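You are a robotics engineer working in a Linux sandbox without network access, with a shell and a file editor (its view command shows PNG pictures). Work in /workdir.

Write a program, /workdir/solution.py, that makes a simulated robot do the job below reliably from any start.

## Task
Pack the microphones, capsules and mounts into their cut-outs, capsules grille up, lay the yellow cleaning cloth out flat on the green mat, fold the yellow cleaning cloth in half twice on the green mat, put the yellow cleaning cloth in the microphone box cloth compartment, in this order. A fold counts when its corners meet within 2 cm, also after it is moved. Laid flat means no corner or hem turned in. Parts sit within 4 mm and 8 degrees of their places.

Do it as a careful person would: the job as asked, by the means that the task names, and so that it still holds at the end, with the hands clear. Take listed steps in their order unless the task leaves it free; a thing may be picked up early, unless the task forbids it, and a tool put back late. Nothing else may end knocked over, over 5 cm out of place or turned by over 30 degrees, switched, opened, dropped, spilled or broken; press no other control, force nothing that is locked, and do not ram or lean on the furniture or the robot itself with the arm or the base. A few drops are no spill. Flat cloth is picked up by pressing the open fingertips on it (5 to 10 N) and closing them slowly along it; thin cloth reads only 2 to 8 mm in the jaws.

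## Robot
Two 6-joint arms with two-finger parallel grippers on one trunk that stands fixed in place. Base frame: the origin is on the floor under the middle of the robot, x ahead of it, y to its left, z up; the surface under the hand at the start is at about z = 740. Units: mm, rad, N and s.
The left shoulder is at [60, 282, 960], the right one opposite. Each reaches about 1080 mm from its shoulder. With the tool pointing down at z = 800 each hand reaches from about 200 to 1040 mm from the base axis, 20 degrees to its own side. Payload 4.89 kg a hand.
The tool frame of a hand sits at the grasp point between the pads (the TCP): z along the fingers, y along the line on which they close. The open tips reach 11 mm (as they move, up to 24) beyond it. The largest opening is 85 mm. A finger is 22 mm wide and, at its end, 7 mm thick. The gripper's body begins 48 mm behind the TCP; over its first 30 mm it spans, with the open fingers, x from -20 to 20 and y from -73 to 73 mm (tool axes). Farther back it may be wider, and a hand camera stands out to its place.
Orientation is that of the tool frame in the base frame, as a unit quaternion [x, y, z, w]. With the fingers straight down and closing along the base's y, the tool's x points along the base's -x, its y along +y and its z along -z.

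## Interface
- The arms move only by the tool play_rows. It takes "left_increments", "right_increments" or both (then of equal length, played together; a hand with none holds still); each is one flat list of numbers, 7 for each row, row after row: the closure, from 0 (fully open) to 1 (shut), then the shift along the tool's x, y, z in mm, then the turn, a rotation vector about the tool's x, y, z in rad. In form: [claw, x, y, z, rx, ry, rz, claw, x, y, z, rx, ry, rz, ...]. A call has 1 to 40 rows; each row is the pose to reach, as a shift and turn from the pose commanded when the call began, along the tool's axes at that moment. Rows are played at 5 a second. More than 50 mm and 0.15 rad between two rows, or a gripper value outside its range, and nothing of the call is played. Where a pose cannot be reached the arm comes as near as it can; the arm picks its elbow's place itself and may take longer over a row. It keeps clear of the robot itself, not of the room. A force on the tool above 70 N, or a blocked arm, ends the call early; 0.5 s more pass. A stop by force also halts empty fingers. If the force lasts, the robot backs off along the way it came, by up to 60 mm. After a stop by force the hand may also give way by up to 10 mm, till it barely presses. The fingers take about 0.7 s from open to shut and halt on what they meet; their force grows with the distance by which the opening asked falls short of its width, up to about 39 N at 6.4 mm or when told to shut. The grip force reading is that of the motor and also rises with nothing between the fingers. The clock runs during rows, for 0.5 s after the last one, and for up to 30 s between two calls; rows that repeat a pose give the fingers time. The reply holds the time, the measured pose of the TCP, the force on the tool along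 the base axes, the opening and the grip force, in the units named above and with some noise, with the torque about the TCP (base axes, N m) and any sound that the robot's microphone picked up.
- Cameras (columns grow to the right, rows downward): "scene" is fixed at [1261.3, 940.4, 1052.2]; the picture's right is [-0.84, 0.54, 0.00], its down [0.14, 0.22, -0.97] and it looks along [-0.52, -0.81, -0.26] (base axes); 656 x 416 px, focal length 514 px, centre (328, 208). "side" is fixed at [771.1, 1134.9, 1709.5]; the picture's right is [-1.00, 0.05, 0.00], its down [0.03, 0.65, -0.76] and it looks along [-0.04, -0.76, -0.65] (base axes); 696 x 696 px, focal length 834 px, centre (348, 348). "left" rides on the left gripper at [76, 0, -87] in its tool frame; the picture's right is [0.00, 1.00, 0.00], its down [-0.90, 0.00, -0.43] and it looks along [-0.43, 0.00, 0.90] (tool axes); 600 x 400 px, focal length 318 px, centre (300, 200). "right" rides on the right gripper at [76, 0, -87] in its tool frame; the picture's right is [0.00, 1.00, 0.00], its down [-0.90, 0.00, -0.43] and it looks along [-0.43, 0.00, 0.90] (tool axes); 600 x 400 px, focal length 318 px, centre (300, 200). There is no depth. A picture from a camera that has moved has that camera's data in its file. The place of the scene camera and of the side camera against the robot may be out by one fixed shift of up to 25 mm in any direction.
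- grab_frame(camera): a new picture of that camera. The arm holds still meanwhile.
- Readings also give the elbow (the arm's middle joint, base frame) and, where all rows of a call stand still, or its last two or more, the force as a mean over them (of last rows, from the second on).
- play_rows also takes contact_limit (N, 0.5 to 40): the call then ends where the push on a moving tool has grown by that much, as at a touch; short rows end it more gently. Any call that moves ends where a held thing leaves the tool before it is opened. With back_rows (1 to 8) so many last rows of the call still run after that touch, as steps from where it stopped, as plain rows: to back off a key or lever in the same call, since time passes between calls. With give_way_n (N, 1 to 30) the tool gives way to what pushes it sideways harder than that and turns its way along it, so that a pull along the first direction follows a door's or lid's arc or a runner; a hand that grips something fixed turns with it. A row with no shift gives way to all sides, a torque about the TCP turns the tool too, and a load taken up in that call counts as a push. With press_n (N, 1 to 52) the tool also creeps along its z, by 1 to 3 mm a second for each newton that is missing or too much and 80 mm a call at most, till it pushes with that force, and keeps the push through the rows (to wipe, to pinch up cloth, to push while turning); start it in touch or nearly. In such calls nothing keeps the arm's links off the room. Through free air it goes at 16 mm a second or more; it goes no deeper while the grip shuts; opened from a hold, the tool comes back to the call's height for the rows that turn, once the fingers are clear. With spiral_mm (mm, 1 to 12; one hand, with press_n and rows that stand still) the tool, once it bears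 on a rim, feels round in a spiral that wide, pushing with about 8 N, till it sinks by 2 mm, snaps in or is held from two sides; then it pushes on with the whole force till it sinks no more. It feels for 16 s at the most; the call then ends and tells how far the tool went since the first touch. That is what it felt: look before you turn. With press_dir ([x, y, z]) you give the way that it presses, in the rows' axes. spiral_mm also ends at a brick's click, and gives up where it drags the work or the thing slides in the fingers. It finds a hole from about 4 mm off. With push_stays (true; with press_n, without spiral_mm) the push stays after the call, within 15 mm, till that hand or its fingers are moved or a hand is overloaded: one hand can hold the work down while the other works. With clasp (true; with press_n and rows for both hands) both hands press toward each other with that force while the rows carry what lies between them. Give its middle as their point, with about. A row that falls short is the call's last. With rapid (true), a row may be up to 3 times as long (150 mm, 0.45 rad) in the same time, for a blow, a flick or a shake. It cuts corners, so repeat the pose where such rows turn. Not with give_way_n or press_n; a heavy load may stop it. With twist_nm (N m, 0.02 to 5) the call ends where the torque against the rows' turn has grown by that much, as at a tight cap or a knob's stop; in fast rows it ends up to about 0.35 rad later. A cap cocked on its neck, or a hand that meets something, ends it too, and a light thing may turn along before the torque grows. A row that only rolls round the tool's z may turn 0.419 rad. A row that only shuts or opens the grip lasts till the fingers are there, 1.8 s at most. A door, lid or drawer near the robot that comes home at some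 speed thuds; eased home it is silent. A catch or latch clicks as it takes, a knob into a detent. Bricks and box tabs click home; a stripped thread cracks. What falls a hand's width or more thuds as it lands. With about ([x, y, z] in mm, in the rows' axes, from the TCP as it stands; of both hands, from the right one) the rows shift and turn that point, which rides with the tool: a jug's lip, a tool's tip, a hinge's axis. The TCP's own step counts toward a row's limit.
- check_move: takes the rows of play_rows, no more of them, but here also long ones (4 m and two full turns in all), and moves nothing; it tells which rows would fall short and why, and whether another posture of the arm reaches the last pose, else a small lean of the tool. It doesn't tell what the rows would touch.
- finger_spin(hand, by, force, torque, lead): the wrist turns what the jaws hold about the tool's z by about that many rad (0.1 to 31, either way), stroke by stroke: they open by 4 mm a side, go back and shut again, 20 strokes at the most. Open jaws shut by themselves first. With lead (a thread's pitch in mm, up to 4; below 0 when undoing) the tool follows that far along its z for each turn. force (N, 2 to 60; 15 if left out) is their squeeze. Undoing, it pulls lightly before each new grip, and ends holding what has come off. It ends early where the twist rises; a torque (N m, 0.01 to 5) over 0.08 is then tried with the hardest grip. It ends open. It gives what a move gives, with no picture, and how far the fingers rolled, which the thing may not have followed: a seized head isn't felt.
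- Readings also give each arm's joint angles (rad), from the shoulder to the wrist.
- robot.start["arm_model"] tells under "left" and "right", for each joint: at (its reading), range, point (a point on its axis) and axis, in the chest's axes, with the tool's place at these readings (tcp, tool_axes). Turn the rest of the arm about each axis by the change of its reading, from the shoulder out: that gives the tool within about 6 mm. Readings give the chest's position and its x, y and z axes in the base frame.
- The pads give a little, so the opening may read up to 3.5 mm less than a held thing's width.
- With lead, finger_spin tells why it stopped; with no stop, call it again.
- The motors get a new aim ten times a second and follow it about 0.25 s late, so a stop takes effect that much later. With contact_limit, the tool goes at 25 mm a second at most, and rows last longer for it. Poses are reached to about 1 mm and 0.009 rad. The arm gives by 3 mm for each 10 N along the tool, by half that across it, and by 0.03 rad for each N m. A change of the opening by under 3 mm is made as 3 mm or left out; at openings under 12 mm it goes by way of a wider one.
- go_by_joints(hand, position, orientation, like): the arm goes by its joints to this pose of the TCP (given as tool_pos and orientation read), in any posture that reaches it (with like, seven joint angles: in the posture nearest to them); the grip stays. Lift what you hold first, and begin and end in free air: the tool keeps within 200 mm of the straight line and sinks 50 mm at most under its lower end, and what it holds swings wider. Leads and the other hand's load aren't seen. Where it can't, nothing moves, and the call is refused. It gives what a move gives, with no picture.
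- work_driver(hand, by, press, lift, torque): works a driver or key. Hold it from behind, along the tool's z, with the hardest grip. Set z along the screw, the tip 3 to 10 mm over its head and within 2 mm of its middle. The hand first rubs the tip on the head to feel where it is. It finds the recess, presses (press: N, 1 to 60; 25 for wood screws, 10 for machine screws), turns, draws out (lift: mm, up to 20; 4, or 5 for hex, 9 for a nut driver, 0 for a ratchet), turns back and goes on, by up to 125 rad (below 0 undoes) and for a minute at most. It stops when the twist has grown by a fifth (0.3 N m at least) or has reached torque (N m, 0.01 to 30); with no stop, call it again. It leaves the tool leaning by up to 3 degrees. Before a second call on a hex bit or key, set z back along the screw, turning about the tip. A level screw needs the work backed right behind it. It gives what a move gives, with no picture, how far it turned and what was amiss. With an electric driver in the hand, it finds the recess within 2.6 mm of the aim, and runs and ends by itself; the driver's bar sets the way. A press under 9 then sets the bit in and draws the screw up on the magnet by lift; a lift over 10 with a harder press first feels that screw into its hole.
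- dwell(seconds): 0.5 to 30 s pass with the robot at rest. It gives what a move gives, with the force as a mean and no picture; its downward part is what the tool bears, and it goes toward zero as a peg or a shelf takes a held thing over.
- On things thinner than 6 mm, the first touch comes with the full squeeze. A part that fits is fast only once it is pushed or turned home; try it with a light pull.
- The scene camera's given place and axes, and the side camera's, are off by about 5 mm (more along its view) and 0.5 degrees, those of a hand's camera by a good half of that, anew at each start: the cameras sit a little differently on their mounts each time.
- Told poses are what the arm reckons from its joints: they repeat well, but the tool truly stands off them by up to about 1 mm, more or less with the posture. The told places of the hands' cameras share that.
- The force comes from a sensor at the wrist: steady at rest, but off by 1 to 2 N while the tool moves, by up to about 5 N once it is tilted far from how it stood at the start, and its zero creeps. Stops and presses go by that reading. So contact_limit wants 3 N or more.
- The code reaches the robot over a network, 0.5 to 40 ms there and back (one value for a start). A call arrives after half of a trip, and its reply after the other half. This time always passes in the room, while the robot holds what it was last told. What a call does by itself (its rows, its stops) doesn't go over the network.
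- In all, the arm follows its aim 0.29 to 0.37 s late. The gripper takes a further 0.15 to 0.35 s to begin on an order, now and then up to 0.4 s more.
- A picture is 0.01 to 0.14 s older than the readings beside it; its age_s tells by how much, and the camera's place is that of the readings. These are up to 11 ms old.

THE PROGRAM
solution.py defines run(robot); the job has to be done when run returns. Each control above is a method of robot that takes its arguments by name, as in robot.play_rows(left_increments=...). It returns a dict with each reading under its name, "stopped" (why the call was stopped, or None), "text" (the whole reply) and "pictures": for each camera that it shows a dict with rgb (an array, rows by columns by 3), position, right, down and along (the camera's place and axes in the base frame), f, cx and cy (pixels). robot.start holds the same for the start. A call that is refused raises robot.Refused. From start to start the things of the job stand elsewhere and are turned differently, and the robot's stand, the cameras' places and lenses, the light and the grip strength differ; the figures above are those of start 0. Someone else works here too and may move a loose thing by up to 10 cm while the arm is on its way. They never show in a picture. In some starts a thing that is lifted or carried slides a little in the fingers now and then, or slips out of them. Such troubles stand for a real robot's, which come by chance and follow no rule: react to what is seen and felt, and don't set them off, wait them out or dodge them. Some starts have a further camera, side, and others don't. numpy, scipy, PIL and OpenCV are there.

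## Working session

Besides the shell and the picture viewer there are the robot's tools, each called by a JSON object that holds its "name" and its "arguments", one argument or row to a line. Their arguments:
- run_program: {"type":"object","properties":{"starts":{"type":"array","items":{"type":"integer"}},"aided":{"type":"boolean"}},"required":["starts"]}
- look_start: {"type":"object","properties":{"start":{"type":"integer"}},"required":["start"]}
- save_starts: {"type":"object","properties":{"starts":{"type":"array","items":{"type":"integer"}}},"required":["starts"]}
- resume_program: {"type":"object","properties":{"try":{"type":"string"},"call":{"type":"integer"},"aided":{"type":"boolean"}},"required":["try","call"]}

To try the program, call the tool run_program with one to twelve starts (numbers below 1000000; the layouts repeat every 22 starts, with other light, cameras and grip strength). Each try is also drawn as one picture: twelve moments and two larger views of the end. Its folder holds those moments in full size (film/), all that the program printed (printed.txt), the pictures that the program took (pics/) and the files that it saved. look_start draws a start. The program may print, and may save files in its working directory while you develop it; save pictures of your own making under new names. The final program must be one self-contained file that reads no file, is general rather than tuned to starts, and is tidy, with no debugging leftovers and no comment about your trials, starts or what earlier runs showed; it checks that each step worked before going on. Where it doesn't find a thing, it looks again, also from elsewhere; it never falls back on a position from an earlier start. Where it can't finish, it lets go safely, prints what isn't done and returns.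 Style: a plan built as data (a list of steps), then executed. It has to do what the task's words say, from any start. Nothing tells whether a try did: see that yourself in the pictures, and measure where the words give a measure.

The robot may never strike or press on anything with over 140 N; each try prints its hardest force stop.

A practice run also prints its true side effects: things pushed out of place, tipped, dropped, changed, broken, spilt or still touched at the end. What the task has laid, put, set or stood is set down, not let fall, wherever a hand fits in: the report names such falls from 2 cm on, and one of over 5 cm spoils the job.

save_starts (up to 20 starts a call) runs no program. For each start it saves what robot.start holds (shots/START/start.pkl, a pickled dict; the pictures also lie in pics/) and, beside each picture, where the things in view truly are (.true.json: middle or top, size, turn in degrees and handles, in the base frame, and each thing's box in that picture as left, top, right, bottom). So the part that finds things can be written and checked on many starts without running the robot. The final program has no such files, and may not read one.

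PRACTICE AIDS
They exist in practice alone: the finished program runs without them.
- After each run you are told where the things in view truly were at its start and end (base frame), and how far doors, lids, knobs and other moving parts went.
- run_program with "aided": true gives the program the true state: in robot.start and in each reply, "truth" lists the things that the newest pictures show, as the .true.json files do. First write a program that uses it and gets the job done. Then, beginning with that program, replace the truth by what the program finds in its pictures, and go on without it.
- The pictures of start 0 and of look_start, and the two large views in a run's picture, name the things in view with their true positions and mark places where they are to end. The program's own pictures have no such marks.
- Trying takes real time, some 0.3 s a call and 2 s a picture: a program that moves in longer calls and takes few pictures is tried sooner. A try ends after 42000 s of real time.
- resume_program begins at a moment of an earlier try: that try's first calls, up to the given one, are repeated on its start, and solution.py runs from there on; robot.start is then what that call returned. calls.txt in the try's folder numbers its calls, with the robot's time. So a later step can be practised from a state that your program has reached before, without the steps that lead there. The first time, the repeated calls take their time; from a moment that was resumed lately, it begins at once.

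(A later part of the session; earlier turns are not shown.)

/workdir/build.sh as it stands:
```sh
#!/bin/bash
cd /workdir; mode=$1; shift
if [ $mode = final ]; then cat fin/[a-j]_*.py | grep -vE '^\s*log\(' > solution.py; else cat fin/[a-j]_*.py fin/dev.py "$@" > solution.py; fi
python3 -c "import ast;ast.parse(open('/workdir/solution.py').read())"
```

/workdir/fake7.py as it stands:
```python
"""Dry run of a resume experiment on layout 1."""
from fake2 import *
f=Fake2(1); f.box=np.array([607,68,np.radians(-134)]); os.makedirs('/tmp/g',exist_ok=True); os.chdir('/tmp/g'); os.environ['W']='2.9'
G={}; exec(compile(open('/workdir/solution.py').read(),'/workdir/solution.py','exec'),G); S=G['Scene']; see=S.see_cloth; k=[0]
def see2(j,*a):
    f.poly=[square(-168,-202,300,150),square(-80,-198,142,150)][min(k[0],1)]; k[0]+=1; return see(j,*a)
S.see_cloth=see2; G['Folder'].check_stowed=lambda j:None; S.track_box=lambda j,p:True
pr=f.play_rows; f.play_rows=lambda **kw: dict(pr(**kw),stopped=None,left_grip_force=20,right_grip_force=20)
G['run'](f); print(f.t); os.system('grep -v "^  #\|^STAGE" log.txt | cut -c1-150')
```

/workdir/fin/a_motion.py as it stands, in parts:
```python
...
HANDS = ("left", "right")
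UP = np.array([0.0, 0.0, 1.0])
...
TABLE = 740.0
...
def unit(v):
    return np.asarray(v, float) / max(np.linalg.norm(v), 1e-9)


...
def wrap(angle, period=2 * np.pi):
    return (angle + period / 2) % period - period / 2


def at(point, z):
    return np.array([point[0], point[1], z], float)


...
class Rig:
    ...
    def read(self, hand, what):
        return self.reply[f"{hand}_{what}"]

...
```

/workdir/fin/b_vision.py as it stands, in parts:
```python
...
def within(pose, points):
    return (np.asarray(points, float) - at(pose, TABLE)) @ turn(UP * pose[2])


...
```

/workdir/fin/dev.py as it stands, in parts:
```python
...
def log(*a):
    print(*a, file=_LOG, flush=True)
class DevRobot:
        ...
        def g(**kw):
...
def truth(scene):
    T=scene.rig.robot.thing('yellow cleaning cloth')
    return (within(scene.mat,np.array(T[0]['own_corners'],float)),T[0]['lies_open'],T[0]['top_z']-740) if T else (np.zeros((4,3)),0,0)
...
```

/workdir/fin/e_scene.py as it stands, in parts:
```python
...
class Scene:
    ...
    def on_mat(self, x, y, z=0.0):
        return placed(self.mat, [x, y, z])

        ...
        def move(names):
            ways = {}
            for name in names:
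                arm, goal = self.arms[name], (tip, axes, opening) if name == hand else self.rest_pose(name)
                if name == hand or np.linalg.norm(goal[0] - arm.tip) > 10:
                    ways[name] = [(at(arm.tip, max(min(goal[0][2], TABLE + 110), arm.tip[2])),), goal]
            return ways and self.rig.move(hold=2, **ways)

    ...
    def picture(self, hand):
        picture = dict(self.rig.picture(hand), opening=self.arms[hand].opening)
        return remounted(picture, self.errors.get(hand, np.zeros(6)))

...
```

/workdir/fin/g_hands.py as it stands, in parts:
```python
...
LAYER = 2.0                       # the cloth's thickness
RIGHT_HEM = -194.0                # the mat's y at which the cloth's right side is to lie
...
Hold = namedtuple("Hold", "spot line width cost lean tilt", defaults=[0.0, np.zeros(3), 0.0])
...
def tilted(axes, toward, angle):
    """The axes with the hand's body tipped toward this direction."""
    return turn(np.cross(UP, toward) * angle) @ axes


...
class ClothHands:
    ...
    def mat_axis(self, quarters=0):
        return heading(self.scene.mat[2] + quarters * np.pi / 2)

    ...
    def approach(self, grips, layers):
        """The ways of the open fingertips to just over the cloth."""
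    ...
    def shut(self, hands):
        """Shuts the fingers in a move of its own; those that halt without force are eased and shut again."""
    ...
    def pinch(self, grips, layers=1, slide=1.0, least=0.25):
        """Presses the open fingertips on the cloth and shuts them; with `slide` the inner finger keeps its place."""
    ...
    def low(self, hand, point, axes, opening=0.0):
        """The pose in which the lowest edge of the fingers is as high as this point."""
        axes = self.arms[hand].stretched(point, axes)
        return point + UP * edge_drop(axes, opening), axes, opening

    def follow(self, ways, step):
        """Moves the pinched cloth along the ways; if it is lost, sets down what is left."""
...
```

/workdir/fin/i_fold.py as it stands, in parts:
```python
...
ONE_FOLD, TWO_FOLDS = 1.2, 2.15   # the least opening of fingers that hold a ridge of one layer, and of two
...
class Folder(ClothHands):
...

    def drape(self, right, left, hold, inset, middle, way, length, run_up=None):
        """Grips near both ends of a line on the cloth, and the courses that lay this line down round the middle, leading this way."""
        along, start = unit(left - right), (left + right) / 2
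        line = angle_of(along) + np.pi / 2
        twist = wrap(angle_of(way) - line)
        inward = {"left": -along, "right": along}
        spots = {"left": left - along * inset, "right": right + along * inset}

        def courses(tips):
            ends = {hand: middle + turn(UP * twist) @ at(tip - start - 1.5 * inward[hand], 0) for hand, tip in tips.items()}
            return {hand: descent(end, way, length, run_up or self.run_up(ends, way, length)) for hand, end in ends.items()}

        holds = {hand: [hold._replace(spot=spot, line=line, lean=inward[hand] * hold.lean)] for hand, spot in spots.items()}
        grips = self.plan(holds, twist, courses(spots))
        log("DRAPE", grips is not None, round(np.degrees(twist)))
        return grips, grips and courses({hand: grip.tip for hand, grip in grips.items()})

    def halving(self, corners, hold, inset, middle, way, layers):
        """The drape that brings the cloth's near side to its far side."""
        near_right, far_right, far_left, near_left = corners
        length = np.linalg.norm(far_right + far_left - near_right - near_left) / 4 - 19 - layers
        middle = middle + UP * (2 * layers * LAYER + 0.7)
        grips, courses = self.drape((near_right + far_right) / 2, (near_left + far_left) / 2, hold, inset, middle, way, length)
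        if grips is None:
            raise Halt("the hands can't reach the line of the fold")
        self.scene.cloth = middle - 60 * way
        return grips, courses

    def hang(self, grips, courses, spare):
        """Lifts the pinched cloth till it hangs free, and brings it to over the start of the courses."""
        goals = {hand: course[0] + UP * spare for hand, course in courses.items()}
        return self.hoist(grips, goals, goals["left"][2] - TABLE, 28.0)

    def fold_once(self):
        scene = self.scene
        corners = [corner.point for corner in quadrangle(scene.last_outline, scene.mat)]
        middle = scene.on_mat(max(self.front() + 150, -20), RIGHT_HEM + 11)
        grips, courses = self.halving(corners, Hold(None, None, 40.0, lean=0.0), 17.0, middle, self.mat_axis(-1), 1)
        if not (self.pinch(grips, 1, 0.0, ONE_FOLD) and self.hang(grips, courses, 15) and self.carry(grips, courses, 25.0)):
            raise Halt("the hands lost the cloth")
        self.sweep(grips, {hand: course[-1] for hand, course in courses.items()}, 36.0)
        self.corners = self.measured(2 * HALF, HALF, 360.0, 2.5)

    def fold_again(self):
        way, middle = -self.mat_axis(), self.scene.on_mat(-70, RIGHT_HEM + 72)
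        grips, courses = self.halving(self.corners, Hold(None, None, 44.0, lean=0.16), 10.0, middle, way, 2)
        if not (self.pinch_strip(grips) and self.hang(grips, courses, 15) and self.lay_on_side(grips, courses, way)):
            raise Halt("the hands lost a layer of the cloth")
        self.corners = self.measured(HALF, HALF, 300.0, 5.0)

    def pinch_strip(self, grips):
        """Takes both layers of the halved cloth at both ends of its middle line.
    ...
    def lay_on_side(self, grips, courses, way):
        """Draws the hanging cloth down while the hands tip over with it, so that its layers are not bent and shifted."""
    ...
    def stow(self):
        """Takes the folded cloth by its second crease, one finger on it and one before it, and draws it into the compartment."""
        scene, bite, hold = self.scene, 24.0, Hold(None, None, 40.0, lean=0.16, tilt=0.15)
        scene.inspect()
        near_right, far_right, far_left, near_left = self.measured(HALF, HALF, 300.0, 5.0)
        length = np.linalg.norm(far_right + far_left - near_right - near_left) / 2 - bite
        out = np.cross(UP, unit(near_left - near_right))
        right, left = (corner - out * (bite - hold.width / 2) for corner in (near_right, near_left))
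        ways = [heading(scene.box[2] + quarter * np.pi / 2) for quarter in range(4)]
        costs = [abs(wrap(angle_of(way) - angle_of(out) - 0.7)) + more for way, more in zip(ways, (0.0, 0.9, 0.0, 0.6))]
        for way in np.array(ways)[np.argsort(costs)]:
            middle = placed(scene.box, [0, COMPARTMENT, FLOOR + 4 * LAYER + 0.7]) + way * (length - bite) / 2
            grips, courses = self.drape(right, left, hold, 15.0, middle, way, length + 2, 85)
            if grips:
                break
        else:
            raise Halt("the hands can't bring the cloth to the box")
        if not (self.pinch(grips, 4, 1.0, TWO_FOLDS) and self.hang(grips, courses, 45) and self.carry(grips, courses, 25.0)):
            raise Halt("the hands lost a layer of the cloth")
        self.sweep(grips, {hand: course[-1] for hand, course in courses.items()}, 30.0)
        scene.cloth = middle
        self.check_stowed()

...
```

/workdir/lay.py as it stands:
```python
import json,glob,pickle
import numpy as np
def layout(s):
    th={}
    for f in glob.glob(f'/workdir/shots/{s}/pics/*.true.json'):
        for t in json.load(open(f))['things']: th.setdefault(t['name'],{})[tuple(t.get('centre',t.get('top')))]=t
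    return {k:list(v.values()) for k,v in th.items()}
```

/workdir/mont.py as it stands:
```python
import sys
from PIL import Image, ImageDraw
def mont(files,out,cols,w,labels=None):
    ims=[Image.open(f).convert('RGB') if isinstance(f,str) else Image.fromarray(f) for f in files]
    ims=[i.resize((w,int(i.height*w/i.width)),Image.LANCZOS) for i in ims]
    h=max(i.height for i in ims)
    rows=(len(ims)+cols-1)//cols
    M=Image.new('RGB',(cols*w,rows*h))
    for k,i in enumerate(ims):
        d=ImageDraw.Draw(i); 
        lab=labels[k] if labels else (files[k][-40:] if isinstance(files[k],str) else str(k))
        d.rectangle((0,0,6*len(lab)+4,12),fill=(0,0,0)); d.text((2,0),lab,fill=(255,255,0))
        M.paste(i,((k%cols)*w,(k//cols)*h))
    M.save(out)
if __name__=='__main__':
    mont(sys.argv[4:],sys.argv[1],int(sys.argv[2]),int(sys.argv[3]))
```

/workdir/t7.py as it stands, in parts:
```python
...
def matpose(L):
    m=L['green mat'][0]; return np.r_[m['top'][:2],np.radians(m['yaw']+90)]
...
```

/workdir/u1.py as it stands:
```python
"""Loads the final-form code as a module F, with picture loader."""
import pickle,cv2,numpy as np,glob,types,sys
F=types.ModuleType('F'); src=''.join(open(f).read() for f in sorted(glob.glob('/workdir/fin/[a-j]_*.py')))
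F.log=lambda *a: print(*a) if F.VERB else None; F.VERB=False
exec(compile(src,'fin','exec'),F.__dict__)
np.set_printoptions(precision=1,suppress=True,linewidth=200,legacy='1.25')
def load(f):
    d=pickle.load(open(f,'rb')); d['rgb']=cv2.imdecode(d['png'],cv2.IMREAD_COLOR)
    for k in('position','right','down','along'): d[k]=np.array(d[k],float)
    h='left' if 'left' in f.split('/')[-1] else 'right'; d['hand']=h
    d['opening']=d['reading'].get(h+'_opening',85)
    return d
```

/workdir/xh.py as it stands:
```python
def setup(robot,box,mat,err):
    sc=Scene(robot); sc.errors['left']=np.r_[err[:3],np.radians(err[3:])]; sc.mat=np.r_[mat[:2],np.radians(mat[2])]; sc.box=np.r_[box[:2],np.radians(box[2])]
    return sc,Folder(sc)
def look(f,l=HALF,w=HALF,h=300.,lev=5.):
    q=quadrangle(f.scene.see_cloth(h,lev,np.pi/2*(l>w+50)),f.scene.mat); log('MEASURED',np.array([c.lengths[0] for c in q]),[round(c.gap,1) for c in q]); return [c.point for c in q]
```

```bash
cd /workdir && python3 - <<'E'
from u1 import *
from lay import layout
from t7 import matpose
print(layout(1)['microphone box'])
for s in range(22):
    L=layout(s); m=matpose(L)
    b=L['microphone box'][0]; c=b.get('centre'); cl=L['yellow cleaning cloth'][0]
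    print(s, F.within(m,np.array(c,float))[:2].round(), round(np.degrees(F.wrap(np.radians([v for k,v in b.items() if 'turn' in k or 'yaw' in k][0])-m[2]))), F.within(m,np.array(cl.get('centre'),float))[:2].round())
E
cat fin/f_pack.py fin/j_plan.py
```

```text
[{'name': 'microphone box', 'centre': [725.0, 58.0, 754.0], 'size': [250.0, 340.0, 28.0], 'yaw': -124.0, 'tilt': 0, 'foot_top_z': [740.0, 768.0], 'box': [0, 11, 268, 316]}]
0 [ -70. -347.] -4 [-70. 336.]
1 [ 122. -291.] -79 [-46. 312.]
2 [  86. -228.] -67 [-59. 294.]
3 [ 151. -278.] -82 [ 24. 279.]
4 [  24. -262.] -98 [-11. 305.]
5 [ 117. -266.] -157 [-61. 332.]
6 [ -24. -212.] 80 [-64. 338.]
7 [  -6. -225.] -149 [-58. 263.]
8 [ 117. -291.] -78 [-48. 320.]
9 [  86. -275.] -39 [ -9. 302.]
10 [ 116. -235.] 52 [-70. 333.]
11 [ 112. -257.] 137 [-48. 296.]
12 [  29. -269.] -35 [-78. 296.]
13 [  91. -335.] 93 [-45. 280.]
14 [  21. -242.] -151 [-52. 330.]
15 [  93. -278.] 63 [-15. 298.]
16 [  61. -276.] 87 [-29. 302.]
17 [ -76. -206.] -5 [-99. 356.]
18 [ 144. -341.] -92 [-36. 284.]
19 [  83. -267.] 157 [-75. 303.]
20 [ 103. -317.] 81 [-35. 269.]
21 [  62. -262.] -123 [-44. 324.]


# ---------------------------------------------------------------- packing

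GRIP_HEIGHT = {"microphone": 8.0, "capsule": 13.0, "mount": 15.5}     # fingertips over the part's underside
GRIP_WIDTH = {"microphone": 20.0, "capsule": 21.0, "mount": 12.0}
CARRY = 46.0                      # a carried part's underside over the table
PROBES = [(0, 0), (1, 0), (-1, 0), (0, 1), (0, -1), (1, 1), (-1, -1), (1, -1), (-1, 1), (2, 0), (-2, 0), (0, 2), (0, -2)]


class Packer:
    """Moves the parts into their cut-outs, and the box over the table."""

    def __init__(self, scene):
        self.scene, self.rig, self.arms = scene, scene.rig, scene.arms
        self.home = None

    def cut_out(self, kind, index):
        x, y, yaw = CUT_OUTS[kind][index]
        return np.r_[placed(self.scene.box, [x, y, 0])[:2], self.scene.box[2] + yaw]

    def finger_room(self, part, yaw, others):
        """The gap that is left beside the fingers when they touch the part."""
        box, width = self.scene.box, GRIP_WIDTH[part.kind] / 2 + 7.0
        corners = placed(np.r_[part.pose[:2], yaw], [(x, y, 0) for x in (-11, 0, 11) for y in (-width, width)])
        gaps = [clearance(corners, other.pose, np.divide(SIZES[other.kind][:2], 2)).min() for other in others]
        if part.level + GRIP_HEIGHT[part.kind] < RIM + 2:
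            x, y, _ = within(box, corners).T
            walls = abs(clearance(corners, box, np.add(INNER_HALF, 3))) - 3
            gaps += [walls.min(), np.where(abs(x) < INNER_HALF[0], abs(y - DIVIDER) - 3, np.inf).min()]
        return min(gaps, default=np.inf)

    def plan_grasp(self, part, goal, others):
        """Hand, tool yaw at the part, tool yaw at the goal, and lean. A microphone keeps the way that its head points."""
        if part.kind == "capsule":
            pairs = [(yaw, yaw + more) for yaw in np.radians(np.arange(0, 360, 15)) for more in (0.0, 0.5, -0.5, 1.0, -1.0)]
        else:
            pairs = [(part.pose[2] + first, goal[2] + second) for first in (0, np.pi) for second in (0, np.pi)]
        tips, choices = (at(part.pose, TABLE + 16), at(goal, TABLE + 16)), []
        for (hand, arm), yaws in itertools.product(self.arms.items(), pairs):
            for lean in sorted(np.arange(-0.5, 0.51, 0.05), key=abs):
                if all(arm.reaches(tip + UP * rise, tool_down(yaw, lean), 6.0) for tip, yaw in zip(tips, yaws) for rise in (0, 60)):
                    rolls = [arm.posture(tip, tool_down(yaw, lean))[1] for tip, yaw in zip(tips, yaws)]
                    cost = (6 * abs(lean) + 0.5 * abs(rolls[1] - rolls[0]) + 0.1 * np.abs(rolls).sum()
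                            + 0.8 * (hand not in self.scene.errors) + 0.1 * (hand == "right")
                            + 0.5 * max(0.0, 8.0 - self.finger_room(part, yaws[0], others))
                            + 5.0 * (part.kind == "microphone" and np.cos(yaws[1] - yaws[0]) < 0))
                    choices.append((cost, hand, *yaws, lean))
                    break
        if not choices:
            raise Halt(f"the {part.kind} is out of reach")
        return min(choices)[1:]

    def seated(self, picture, kind, index):
        """Whether the picture shows the part's top just where it is when the part sits in this cut-out."""
        goal = self.cut_out(kind, index)
        pose, share, _ = fit_outline([picture], top_outline(kind, FLOOR), goal, (4, 3, 2))
        marks = {"microphone": [(x, 0) for x in range(-40, 41, 10)], "mount": [(0, 0), (2, 0), (-2, 0)],
                 "capsule": [9.6 * heading(angle)[:2] for angle in np.arange(12) * np.pi / 6]}[kind]
        top = project(picture, placed(pose, [[(*mark, FLOOR + SIZES[kind][2]) for mark in marks]]))
        foam = project(picture, placed(self.scene.box, [[(x, -103.5, FOAM) for x in range(-100, 101, 10)]]))
        red = picture["rgb"][..., 0].astype(np.float32)
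        glow = np.median(sample(red, top)) / np.median(sample(red, foam)[in_sight(picture, foam)])
        log("seated?", kind, index, (pose - goal)[:2], round(share, 2), round(glow, 2))
        ends_blurred = kind == "microphone" and picture["position"][2] > TABLE + 260
        return np.linalg.norm((pose - goal)[:2]) < 2.5 and (share > 0.55 or ends_blurred) and glow > 1.3

    def pack(self, kind, index):
        for attempt in range(8):
            if (kind, index) in self.scene.packed:
                return
            parts = find_parts(self.scene.inspect(attempt), self.scene.box)
            goal = self.cut_out(kind, index)
            taken = [self.cut_out(kind, other) for name, other in self.scene.packed if name == kind]
            loose = [part for part in parts if part.kind == kind
                     and all(np.linalg.norm(part.pose[:2] - pose[:2]) > 8 for pose in taken)]
            if loose:
                part = min(loose, key=lambda part: np.linalg.norm(part.pose[:2] - goal[:2]))
                if self.transfer(part, index, [other for other in parts if other is not part]):
                    self.scene.packed.add((kind, index))
                    return
        raise Halt(f"the {kind} did not go into its cut-out")

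    def check(self):
        """Looks whether all parts still sit in their cut-outs; those that don't count as unpacked again."""
        doubtful = set(self.scene.packed)
        for attempt in range(4):
            picture = self.scene.inspect(attempt)
            doubtful = {place for place in doubtful if not self.seated(picture, *place)}
            if not doubtful:
                return
        self.scene.packed -= doubtful
        raise Halt("a part has left its cut-out")

    def transfer(self, part, index, others):
        """One try at bringing the part into its cut-out; tells whether it sits there."""
        kind, scene, rig = part.kind, self.scene, self.rig
        for _ in range(3):
            hand, yaw, last_yaw, lean = self.plan_grasp(part, self.cut_out(kind, index), others)
            scene.calibrate(hand)
            scene.go(hand, at(part.pose, TABLE + HOVER + part.level - FLOOR), tool_down(yaw, lean))
            picture = scene.picture(hand)
            if not scene.track_box(picture):
                return False
            if np.linalg.norm(part.pose[:2] - self.cut_out(kind, index)[:2]) < 6 and self.seated(picture, kind, index):
                return True
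            near = [seen for seen in find_parts(picture, scene.box)
                    if seen.kind == kind and np.linalg.norm(seen.pose[:2] - part.pose[:2]) < 15]
            if not near:
                return False
            part, twist = near[0], 0.0 if kind == "capsule" else wrap(near[0].pose[2] - part.pose[2], np.pi)
            if abs(twist) < 0.15:
                break
        arm, yaw, last_yaw = self.arms[hand], yaw + twist, last_yaw - scene.box[2]
        opening = GRIP_WIDTH[kind] + np.clip(2 * self.finger_room(part, yaw, others) - 4, 6, 16)
        tip, axes = at(part.pose, TABLE + part.level + GRIP_HEIGHT[kind] + 11 * abs(np.sin(lean))), tool_down(yaw, lean)
        log("grasp", kind, hand, np.degrees([yaw, twist, lean]), opening, within(scene.box, tip))
        if not self.grasp(hand, tip, axes, opening, GRIP_WIDTH[kind]):
            return False
        ahead, grip = heading(yaw) @ (arm.tip - at(part.pose, 0)), arm.tip[2] - TABLE - part.level
        over = at(self.cut_out(kind, index), TABLE + CARRY + grip)
        stopped = rig.move(step=22, hold=2, **{hand: [(at(arm.tip, over[2]),), (over, tool_down(last_yaw + scene.box[2], lean))]})
        if rig.read(hand, "opening") < GRIP_WIDTH[kind] - 5:
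            log("lost it")
            self.let_go(hand, 30.0)
            return False
        if not stopped and scene.track_box(scene.picture(hand)):
            last_yaw += scene.box[2]
            goal = at(self.cut_out(kind, index), TABLE + FLOOR + grip) + ahead * heading(last_yaw)
            if self.insert(hand, goal, tool_down(last_yaw, lean), max(0.0, FOAM - FLOOR + 0.5 - GRIP_HEIGHT[kind])):
                self.let_go(hand, GRIP_WIDTH[kind] + 9)
                scene.go(hand, at(goal, TABLE + HOVER), arm.axes)
                picture = scene.picture(hand)
                return scene.track_box(picture) and self.seated(picture, kind, index)
        log("put back")
        if not rig.move(step=22, **{hand: [(at(arm.tip, over[2]),), (at(tip, over[2]), axes)]}):
            rig.move(step=3, options={"contact_limit": 4}, **{hand: [(tip,)]})
        self.let_go(hand, opening)
        return False

    def grasp(self, hand, tip, axes, opening, width):
        """Comes down from above and shuts the fingers; True if they then hold a thing of this width."""
        rig, arm = self.rig, self.arms[hand]
        must(rig.move(step=8, hold=1, **{hand: [(tip + UP * 29, axes, opening)]}))
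        arm.sync(rig.reply)
        if not rig.move(hold=1, options={"contact_limit": 5}, **{hand: [(tip, axes)]}):
            rig.move(**{hand: [(None, None, 0.0)]})
            arm.sync(rig.reply)
            if abs(rig.read(hand, "opening") - width) < 4:
                return True
        self.let_go(hand, opening)
        return False

    def insert(self, hand, tip, axes, shy):
        """Lowers the held part into its cut-out, feeling round for it; tells whether it went in."""
        arm, depth = self.arms[hand], FOAM - FLOOR
        self.rig.move(step=10, hold=2, options={"contact_limit": 5}, **{hand: [(tip + UP * (depth + 4), axes)]})
        arm.sync(self.rig.reply)
        for x, y in PROBES:
            goal = tip + 0.9 * (x * unit(at(axes[:, 0], 0)) + y * axes[:, 1])
            if x or y:
                self.rig.move(hold=1, **{hand: [(arm.tip + UP * 2.5,), (at(goal, arm.tip[2] + 2.5), axes)]})
            self.rig.move(step=1.2, options={"contact_limit": 3.5}, **{hand: [(at(goal, arm.tip[2] - 0.5), axes), (goal + UP * shy,)]})
            log("probe", x, y, np.array(self.rig.read(hand, "tool_pos")) + TIP * axes[:, 2] - tip, self.rig.read(hand, "ft_torque"))
            if arm.tip[2] - tip[2] < depth - 3.5:
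                return True
        return False

    def let_go(self, hand, opening):
        arm = self.arms[hand]
        self.rig.move(**{hand: [(None, None, opening)]})
        self.rig.move(step=15, **{hand: [(at(arm.tip, max(arm.tip[2], TABLE + 55)),)]})

    # ------------------------------------------------------------ moving the box

    def parking(self):
        """The nearest pose for the box, over bare table, that leaves the mat free and the compartment within reach."""
        scene, bare = self.scene, False
        for y in (-500, -230):
            chart, seen = bare_table(scene.look("right", scene.on_mat(100, y), 520, scene.mat[2] + np.pi / 2), scene.mat, scene.box)
            bare = bare | seen
        solid = ndimage.binary_opening(~bare, np.ones((2, 1))) | ndimage.binary_opening(~bare, np.ones((1, 2)))
        room = np.float32(chart.scale * ndimage.distance_transform_edt(~ndimage.binary_propagation(solid, mask=~bare)))
        rim = np.array(rectangle((0, 0), BOX_HALF, 0, 25, (0, 0), "red"))[:, :3] * [1, 1, 0]
        shifts = np.array([scene.on_mat(x, y) - scene.on_mat(0, 0) for x in range(-300, 451, 15) for y in range(-330, 100, 8)])

        def swept(points, twist, share=1.0):
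            return placed(scene.box + [0, 0, twist], points) + share * shifts[:, None]

        def crowding(rims, margin):
            return 20 * np.maximum(margin - sample(room, chart.cell(rims)), 0).sum(1)

        choices = []
        for twist in np.radians(np.arange(-90, 91, 5)):
            turning = [placed(scene.box + [0, 0, share * twist], rim) for share in (0.25, 0.5, 0.75, 1.0)]
            cost = (np.linalg.norm(shifts, axis=1) + 200 * abs(twist) + crowding(turning, 7).sum()
                    + sum(crowding(swept(rim, twist, share), margin) for share, margin in ((0.33, 9), (0.67, 14), (1.0, 14))))
            x, y, _ = np.moveaxis(within(scene.mat, swept(rim, twist)), 2, 0)
            cost += 10 * np.maximum(np.minimum(y + 238, 250 - x), 0).max(1)
            middle = swept([[0, COMPARTMENT, 0]], twist)[:, 0, :2]
            cost += 3 * sum(np.maximum(np.linalg.norm(middle - arm.base[:2], axis=1) - 820, 0) for arm in self.arms.values())
            choices.append((cost.min(), *shifts[cost.argmin(), :2], twist))
        log("parking", within(scene.mat, at(scene.box + min(choices)[1:], 0))[:2], np.array(min(choices)) * [1, 1, 1, 57.3])
        return scene.box + min(choices)[1:]

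    def slide_box(self, goal, tolerance, turn_first):
        """Slides the box by its divider to this pose; it is turned on the spot, before or after that."""
        scene = self.scene

        def pose(box):
            return placed(box, [0, DIVIDER, FOAM + 2.5 + 11 * abs(np.sin(lean))]), tool_down(box[2] + side, lean)

        for attempt in range(6):
            scene.inspect(attempt)
            goal = np.r_[goal[:2], scene.box[2] + wrap(goal[2] - scene.box[2])]
            log("box miss", np.linalg.norm((goal - scene.box)[:2]), np.degrees(goal[2] - scene.box[2]))
            if np.linalg.norm((goal - scene.box)[:2]) + 150 * abs(goal[2] - scene.box[2]) < tolerance:
                return
            between = np.r_[scene.box[:2], goal[2]] if turn_first else np.r_[goal[:2], scene.box[2]]
            path, choices = np.r_[np.linspace(scene.box, between, 4), np.linspace(between, goal, 4)[1:]], []
            for (hand, arm), side, lean in itertools.product(self.arms.items(), (0, np.pi), np.arange(-0.5, 0.51, 0.05)):
                poses = [pose(box) for box in path]
                rolls = np.array([arm.posture(*each)[1] for each in poses])
                if np.ptp(rolls) < 2.5 and all(arm.reaches(tip + UP * rise, axes, 6) for tip, axes in poses for rise in (0, 55)):
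                    choices.append((6 * abs(lean) + 0.1 * abs(rolls).max() + 0.8 * (hand not in scene.errors), hand, side, lean))
            if not choices:
                break
            _, hand, side, lean = min(choices)
            tip, axes = pose(scene.box)
            scene.go(hand, at(tip, TABLE + HOVER), axes)
            if hand in scene.errors and not scene.track_box(scene.picture(hand)):
                continue
            if self.grasp(hand, *pose(scene.box), 24.0, 4.5):
                self.rig.move(step=12, hold=1, **{hand: [pose(box) for box in path[1:]]})
                scene.box = goal
                self.let_go(hand, 24.0)
        raise Halt("the box does not come to its place")

    def park_box(self):
        self.scene.inspect()
        if self.home is None:
            self.home = self.scene.box
        self.slide_box(self.parking(), 15.0, True)

    def return_box(self):
        if self.home is not None:
            self.slide_box(self.home, 8.0, False)


# ---------------------------------------------------------------- the plan

MOST_FAILURES = 14
Step = namedtuple("Step", "name action back_to", defaults=[None])       # after a failure, work goes on at `back_to` or here


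def make_plan(scene, packer, flattener, folder):
    packing = [Step(f"pack {kind} {number}", partial(packer.pack, kind, index))
               for kind in ("microphone", "capsule", "mount") for number, index in ((1, 1), (2, 0))]
    flatten = "lay the cloth out flat"
    return [
        Step("find the box", scene.locate_box),
        *packing,
        Step("check the packed parts", packer.check, packing[0].name),
        Step("find the mat", scene.locate_mat),
        Step("slide the box off the mat", packer.park_box),
        Step(flatten, flattener.flatten),
        Step("fold the cloth in half", folder.fold_once, flatten),
        Step("fold it in half again", folder.fold_again, flatten),
        Step("put it in its compartment", folder.stow, flatten),
    ]


def execute(plan, failures, recover):
    """Does the steps in their order, going back where one fails; returns those that are left undone."""
    names, index = [step.name for step in plan], 0
    for _ in range(MOST_FAILURES):
        try:
            while index < len(plan):
                log("STEP", plan[index].name)
                plan[index].action()
                index += 1
            break
        except failures as reason:
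            print(f"{names[index]}: {reason}")
            log("FAILED", names[index], reason)
            index = names.index(plan[index].back_to or names[index])
            recover()
    return names[index:]


def run(robot):
    scene = Scene(robot)
    packer, flattener, folder = Packer(scene), Flattener(scene), Folder(scene)

    def let_go():
        if scene.mat is None:
            for hand in HANDS:
                packer.let_go(hand, max(scene.arms[hand].opening, 36.0))
        else:
            folder.set_down()

    tidying = [Step("slide the box back", packer.return_box),
               Step("clear the hands", lambda: scene.go("left", *scene.rest_pose("left")))]
    undone = [name for plan in (make_plan(scene, packer, flattener, folder), tidying)
              for name in execute(plan, (Halt, robot.Refused), let_go)]
    print("Not done: " + "; ".join(undone) if undone else "All steps are done.")
```

```bash
cd /workdir && python3 - <<'E'
import re
p='fin/i_fold.py'; s=open(p).read()
s=s.replace('''        spots = {"left": left - along * inset, "right": right + along * inset}
''','''        spots = {"left": left - along * insets[0], "right": right + along * insets[1]}
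''').replace("def drape(self, right, left, hold, inset,","def drape(self, right, left, hold, insets,").replace("def halving(self, corners, hold, inset,","def halving(self, corners, hold, insets,").replace("/ 2, hold, inset, middle","/ 2, hold, insets, middle")
s=s.replace("lean=0.0), 17.0,","lean=0.0), (17.0, 17.0),").replace("lean=0.16), 10.0,","lean=0.16), (10.0, 10.0),").replace("hold, 15.0, middle","hold, (15.0, 15.0), middle")
open(p,'w').write(s)
E
cat > x3.py <<'E'
def peek(f,name,cam='scene'):
    f.rig.picture(cam); c,o,z=truth(f.scene); log('PEEK',name,f.rig.robot.n,c.round().tolist(),'sp',np.linalg.norm(c[:,None]-c,axis=2).max().round(),[within(f.scene.mat,a.tip).round().tolist() for a in f.arms.values()],[f.rig.read(h,'opening') for h in HANDS])
def lay(f,grips,courses,way,rolls,spares):
    ways={h:[f.low(h,p+UP*s,tilted(grips[h].last_axes,way,r)) for p,r,s in zip(c,rolls[h],spares)] for h,c in courses.items()}
    return f.follow(ways,25.)
def withdraw(f,grips):
    clear={h:a.tip-24*a.axes[:,2] for h,a in f.arms.items()}
    f.rig.move(step=8,**{h:[(None,None,14.),(p,),(p+UP*30,)] for h,p in clear.items()})
    f.rig.move(**{h:[(p+UP*90,grips[h].last_axes)] for h,p in clear.items()})
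def fold2(f,inset):
    way,middle=-f.mat_axis(),f.scene.on_mat(-70,RIGHT_HEM+72)
    grips,courses=f.halving(f.corners,Hold(None,None,44.,lean=.16),(inset,10.),middle,way,2)
    assert f.pinch_strip(grips) and f.hang(grips,courses,15)
    peek(f,'hang2'); f.lay_on_side(grips,courses,way)
def regrip(f,c,insets,bite,w,tilt=.15):
    sc=f.scene; hold=Hold(None,None,w,lean=.16,tilt=tilt); nr,fr,fl,nl=c
    length=np.linalg.norm(fr+fl-nr-nl)/2-bite; out=np.cross(UP,unit(nl-nr)); way=-f.mat_axis()
    right,left=(k-out*(bite-w/2) for k in(nr,nl))
    return *f.drape(right,left,hold,insets,sc.on_mat(-66,RIGHT_HEM+72,4*LAYER+.7),way,length+2),way,out
def s4(f,c):
    grips,courses,way,out=regrip(f,c,(15.,13.),24.,40.)
    assert f.pinch(grips,4,1.,ONE_FOLD); peek(f,'pinched')
    for z in(45,90):
        f.follow({h:[(at(a.tip,TABLE+z),)] for h,a in f.arms.items()},25.); peek(f,f'up{z}')
    assert f.hang(grips,courses,15); peek(f,'hang')
    assert lay(f,grips,courses,way,{h:(0,.3,.5,.45) for h in HANDS},(0,0,0,5)); withdraw(f,grips)
def s6(f,c,inset=35.,bite=26.):
    """right hand lifts the closed corner, the left one scoops the crease"""
    rig=f.rig; grips,courses,way,out=regrip(f,c,(inset,13.),bite,42.)
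    L,R=f.arms['left'],f.arms['right']; g=grips['left']; tilt=.75; w=44.
    ax=tilted(g.axes,out,tilt-.15); y=ax[:,1]*np.sign(ax[:,1]@out)
    toe=at(g.tip-out*21,TABLE+1.5)                    # where the pad of the lower finger is to end
    def pose(toe,o): return toe-y*o/2+UP*(7*abs(y[2])+11*abs(ax[2,0]))+ax[:,2]*(56.7-np.sqrt(57**2-(o/2-6)**2)),ax,o
    rig.move(left=[(at(L.tip,TABLE+120),),pose(toe+out*45+UP*70,w)],right=f.approach({'right':grips['right']},4)['right'][:2])
    assert f.pinch({'right':grips['right']},4,1.,ONE_FOLD)
    r=R.tip
    rig.move(step=15,hold=1,right=[(at(r,TABLE+55)-out*4,)],left=[pose(toe+out*45,w)])
    peek(f,'raised'); rig.picture('left'); rig.picture('side')
    rig.move(step=10,hold=1,left=[pose(toe,w)])
    peek(f,'under'); rig.picture('left')
    rig.move(step=10,right=[(at(r,TABLE+20),)],left=[pose(toe,w)])
    rig.move(left=[pose(toe+UP*.4*k,o) for k,o in enumerate(np.linspace(w,8,6)[1:])]); f.shut(['left']); peek(f,'shut')
    f.follow({h:[(at(a.tip,TABLE+45),),(at(a.tip,TABLE+90),grips[h].axes)] for h,a in f.arms.items()},25.)
    assert f.hang(grips,courses,15); peek(f,'hang')
    assert lay(f,grips,courses,way,{'left':(0,.5,.85,.85),'right':(0,.3,.5,.45)},(0,0,0,5)); withdraw(f,grips)
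def main(robot):
    sc,f=setup(robot,(607,68,-134),(846.3,348.7,-45),[-3.3,.2,2.5,-.25,.2,.26]); sc.cloth=sc.on_mat(-30,-120)
    f.corners=look(f,300,150,360.,2.5); fold2(f,32.)
    for s in(s6,s4):
        c=look(f)
        try: s(f,c)
        except AssertionError: log(traceback.format_exc())
    look(f)
E
./build.sh dev xh.py x3.py && python3 fake7.py
```

```text
MEASURED [296.8 149.4 297.8 150. ] [1.0, 1.3, 1.0, 1.0]
DRAPE True 0
FACES 2.9 20 right 2.9
PEEK hang2 2 [[21.0, 220.0, 1.0], [-30.0, 304.0, 0.0], [-102.0, 421.0, 3.0], [-74.0, 225.0, 2.0]] sp 236.0 [[133.0, -86.0, 163.0], [133.0, -180.0, 163
LAID [2.9, 2.9]
MEASURED [139.3 147.5 139.3 147. ] [0.8, 1.0, 0.7, 1.5]
DRAPE True 0
PINCH 0 4 {'right': (2.9, 20, 20)}
PEEK raised 4 [[21.0, 220.0, 1.0], [-30.0, 304.0, 0.0], [-102.0, 421.0, 3.0], [-74.0, 225.0, 2.0]] sp 236.0 [[-81.0, -95.0, 21.0], [-53.0, -177.0, 55.
PEEK under 7 [[21.0, 220.0, 1.0], [-30.0, 304.0, 0.0], [-102.0, 421.0, 3.0], [-74.0, 225.0, 2.0]] sp 236.0 [[-36.0, -95.0, 21.0], [-53.0, -177.0, 55.0
PEEK shut 9 [[21.0, 220.0, 1.0], [-30.0, 304.0, 0.0], [-102.0, 421.0, 3.0], [-74.0, 225.0, 2.0]] sp 236.0 [[-51.0, -94.0, 12.0], [-57.0, -177.0, 20.0]
PEEK hang 10 [[21.0, 220.0, 1.0], [-30.0, 304.0, 0.0], [-102.0, 421.0, 3.0], [-74.0, 225.0, 2.0]] sp 236.0 [[124.0, -90.0, 151.0], [124.0, -176.0, 151
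MEASURED [140.  147.2 140.  147.3] [1.2, 0.7, 0.6, 0.9]
DRAPE True 0
PINCH 0 4 {'left': (2.9, 20, 12), 'right': (2.9, 20, 12)}
PEEK pinched 12 [[21.0, 220.0, 1.0], [-30.0, 304.0, 0.0], [-102.0, 421.0, 3.0], [-74.0, 225.0, 2.0]] sp 236.0 [[-59.0, -74.0, 24.0], [-59.0, -178.0, 2
PEEK up45 13 [[21.0, 220.0, 1.0], [-30.0, 304.0, 0.0], [-102.0, 421.0, 3.0], [-74.0, 225.0, 2.0]] sp 236.0 [[-59.0, -74.0, 45.0], [-59.0, -178.0, 45.0
PEEK up90 14 [[21.0, 220.0, 1.0], [-30.0, 304.0, 0.0], [-102.0, 421.0, 3.0], [-74.0, 225.0, 2.0]] sp 236.0 [[-59.0, -74.0, 90.0], [-59.0, -178.0, 90.0
PEEK hang 15 [[21.0, 220.0, 1.0], [-30.0, 304.0, 0.0], [-102.0, 421.0, 3.0], [-74.0, 225.0, 2.0]] sp 236.0 [[127.0, -70.0, 154.0], [127.0, -176.0, 154
MEASURED [138.4 147.5 139.6 147.1] [1.2, 0.7, 1.6, 0.7]
93.6/workdir/fake7.py:9: SyntaxWarning: invalid escape sequence '\|'
  G['run'](f); print(f.t); os.system('grep -v "^  #\|^STAGE" log.txt | cut -c1-150')
```

{"name": "resume_program", "arguments": {
  "try": "018_start1",
  "call": 174,
  "aided": true
}}

```text
start 1: the program ran to its end; ended at 477 s after 62 calls; force stops 0; side effects: none; picture: runs/037_start1/film.png
truly, at the start (base frame, mm): microphone box middle [725.0, 58.0, 754.0], turned -124.0 degrees; pencil microphone middle [788.0, 46.0, 758.0], turned -30.0 degrees; microphone capsule middle [730.0, -39.0, 762.0], turned 56.0 degrees; swivel mount middle [762.0, 100.0, 764.0], turned -38.0 degrees; pencil microphone middle [830.0, 9.0, 758.0], turned -37.0 degrees; microphone capsule middle [778.0, -71.0, 762.0], turned 56.0 degrees; swivel mount middle [715.0, 29.0, 764.0], turned -31.0 degrees; yellow cleaning cloth middle [1033.0, 603.0, 757.0], its own corners [[1017.0, 489.0, 741.0], [1040.0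, 585.0, 740.0], [1072.0, 719.0, 743.0], [953.0, 560.0, 742.0]], 29% lying open; green mat top [845.0, 350.0, 740.0], turned -135.0 degrees; microphone box cloth compartment top [777.0, 23.0, 748.0], turned -124.0 degrees; red jack plug middle [661.0, -234.0, 747.0], turned -135.0 degrees; blue jack plug middle [637.0, -258.0, 747.0], turned -135.0 degrees; red jack plug middle [687.0, -209.0, 747.0], turned -135.0 degrees; blue jack plug middle [612.0, -284.0, 747.0], turned -135.0 degrees; red jack lead middle [592.0, -140.0, 743.0]; blue jack lead middle [543.0, -189.0, 743.0]
truly, at the end (base frame, mm): microphone box middle [607.0, 68.0, 754.0], turned -134.0 degrees; pencil microphone middle [546.0, 190.0, 758.0], turned -44.0 degrees; microphone capsule middle [483.0, 124.0, 762.0], turned 44.0 degrees; swivel mount middle [492.0, 52.0, 764.0], turned -135.0 degrees; pencil microphone middle [583.0, 155.0, 759.0], turned -44.0 degrees; microphone capsule middle [518.0, 89.0, 762.0], turned 43.0 degrees; swivel mount middle [448.0, 94.0, 764.0], turned -135.0 degrees; yellow cleaning cloth middle [752.0, 256.0, 747.0], its own corners [[840.0, 313.0, 741.0], [847.0, 260.0, 741.0], [828.0, 191.0, 749.0], [824.0, 186.0, 758.0]], 29% lying open; green mat top [845.0, 350.0, 740.0], turned -135.0 degrees; microphone box cloth compartment top [653.0, 24.0, 748.0], turned -134.0 degrees; blue jack plug middle [612.0, -284.0, 747.0], turned -135.0 degrees; blue jack lead middle [543.0, -189.0, 743.0]; blue jack plug middle [637.0, -258.0, 747.0], turned -135.0 degrees; red jack plug middle [661.0, -234.0, 747.0], turned -135.0 degrees; red jack lead middle [592.0, -140.0, 743.0]
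```

```bash
cd /workdir; grep -v "^  #" runs/037_start1/log.txt | cut -c1-300; python3 u7.py 037 4
```

```text
STAGE {'name': 'fold1', 'pic': 1, 't': 346.3, 'true': [[128.0, -57.0, 15.0], [-160.0, -52.0, 8.0], [-169.0, -55.0, 1.0], [126.0, -57.0, 7.0]], 'open': 0.52, 'top': 15.0, 'spread': 297.0, 'spread3': 297.0, 'area': 0.523, 'quad': [[-170.0, -198.0], [129.0, -201.0], [133.0, -53.0], [-168.0, -49.0]], 'g
MEASURED [298.4 147.9 300.9 149.7] [2.4, 1.4, -2.4, 5.0]
DRAPE True 1
FACES 2.6 27.3 right 2.6
PEEK hang2 2 [[127.0, -62.0, 35.0], [101.0, -84.0, 39.0], [108.0, -86.0, 23.0], [128.0, -74.0, 24.0]] sp 34.0 [[134.0, -86.0, 165.0], [134.0, -180.0, 165.0]] [2.6, 2.6]
LAID [2.6, 2.6]
STAGE {'name': 'fold2', 'pic': 3, 't': 406.2, 'true': [[51.0, -50.0, 1.0], [31.0, -78.0, 1.0], [65.0, -70.0, 1.0], [67.0, -69.0, 3.0]], 'open': 0.27, 'top': 21.0, 'spread': 37.0, 'spread3': 37.0, 'area': 0.265, 'quad': [[-87.0, -199.0], [67.0, -198.0], [64.0, -50.0], [-95.0, -54.0]], 'gaps': [2.6, 2
MEASURED [154.  148.5 158.5 145.1] [2.6, 2.7, 9.7, 5.8]
DRAPE True -3
PINCH 0 4 {'right': (2.6, 34.0, 27)}
PEEK raised 4 [[46.0, -48.0, 1.0], [27.0, -76.0, 1.0], [60.0, -65.0, 1.0], [61.0, -64.0, 2.0]] sp 36.0 [[-94.0, -98.0, 21.0], [-62.0, -175.0, 55.0]] [43.2, 2.6]
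PEEK under 7 [[46.0, -48.0, 1.0], [27.0, -76.0, 1.0], [60.0, -65.0, 1.0], [61.0, -64.0, 2.0]] sp 36.0 [[-49.0, -95.0, 21.0], [-62.0, -175.0, 55.0]] [43.2, 2.6]
PEEK shut 9 [[50.0, -48.0, 1.0], [29.0, -74.0, 0.0], [63.0, -65.0, 1.0], [64.0, -64.0, 2.0]] sp 36.0 [[-64.0, -96.0, 12.0], [-66.0, -175.0, 20.0]] [2.6, 2.6]
PEEK hang 10 [[148.0, -44.0, 49.0], [118.0, -67.0, 55.0], [120.0, -60.0, 37.0], [145.0, -55.0, 41.0]] sp 39.0 [[141.0, -91.0, 168.0], [141.0, -175.0, 168.0]] [2.6, 2.6]
STAGE {'name': 'fold2', 'pic': 11, 't': 446.9, 'true': [[47.0, -39.0, 6.0], [46.0, -66.0, 0.0], [58.0, -49.0, 3.0], [61.0, -52.0, 5.0]], 'open': 0.26, 'top': 18.0, 'spread': 28.0, 'spread3': 28.0, 'area': 0.267, 'quad': [[-78.0, -198.0], [70.0, -188.0], [61.0, -36.0], [-99.0, -56.0]], 'gaps': [-0.1,
MEASURED [148.7 151.7 161.4 143.8] [-0.1, 3.1, 9.3, 4.2]
DRAPE True -8
PINCH 0 4 {'left': (1.9, 12.0, 12), 'right': (2.9, 28.0, 20)}
PEEK pinched 12 [[27.0, -25.0, 1.0], [53.0, -67.0, 0.0], [65.0, -49.0, 3.0], [67.0, -52.0, 10.0]] sp 50.0 [[-74.0, -76.0, 16.0], [-61.0, -172.0, 16.0]] [1.9, 2.9]
PEEK up45 13 [[11.0, -23.0, 1.0], [43.0, -66.0, 0.0], [55.0, -47.0, 3.0], [57.0, -50.0, 11.0]] sp 55.0 [[-74.0, -76.0, 45.0], [-61.0, -172.0, 45.0]] [1.9, 2.9]
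PEEK up90 14 [[-36.0, -24.0, 7.0], [3.0, -66.0, 0.0], [12.0, -45.0, 3.0], [13.0, -49.0, 14.0]] sp 57.0 [[-74.0, -76.0, 90.0], [-61.0, -172.0, 90.0]] [1.9, 2.9]
PEEK hang 15 [[154.0, -26.0, 82.0], [140.0, -71.0, 30.0], [147.0, -115.0, 1.0], [193.0, -119.0, 14.0]] sp 121.0 [[142.0, -72.0, 169.0], [142.0, -174.0, 169.0]] [1.9, 2.9]
STAGE {'name': 'fold2', 'pic': 16, 't': 476.6, 'true': [[21.0, -30.0, 1.0], [63.0, -62.0, 1.0], [99.0, -124.0, 9.0], [99.0, -131.0, 18.0]], 'open': 0.29, 'top': 31.0, 'spread': 128.0, 'spread3': 129.0, 'area': 0.292, 'quad': [[-82.0, -200.0], [103.0, -202.0], [62.0, -62.0], [-79.0, -36.0]], 'gaps': 
MEASURED [184.9 146.5 143.3 164.1] [4.2, 26.6, -0.2, 12.6]
```

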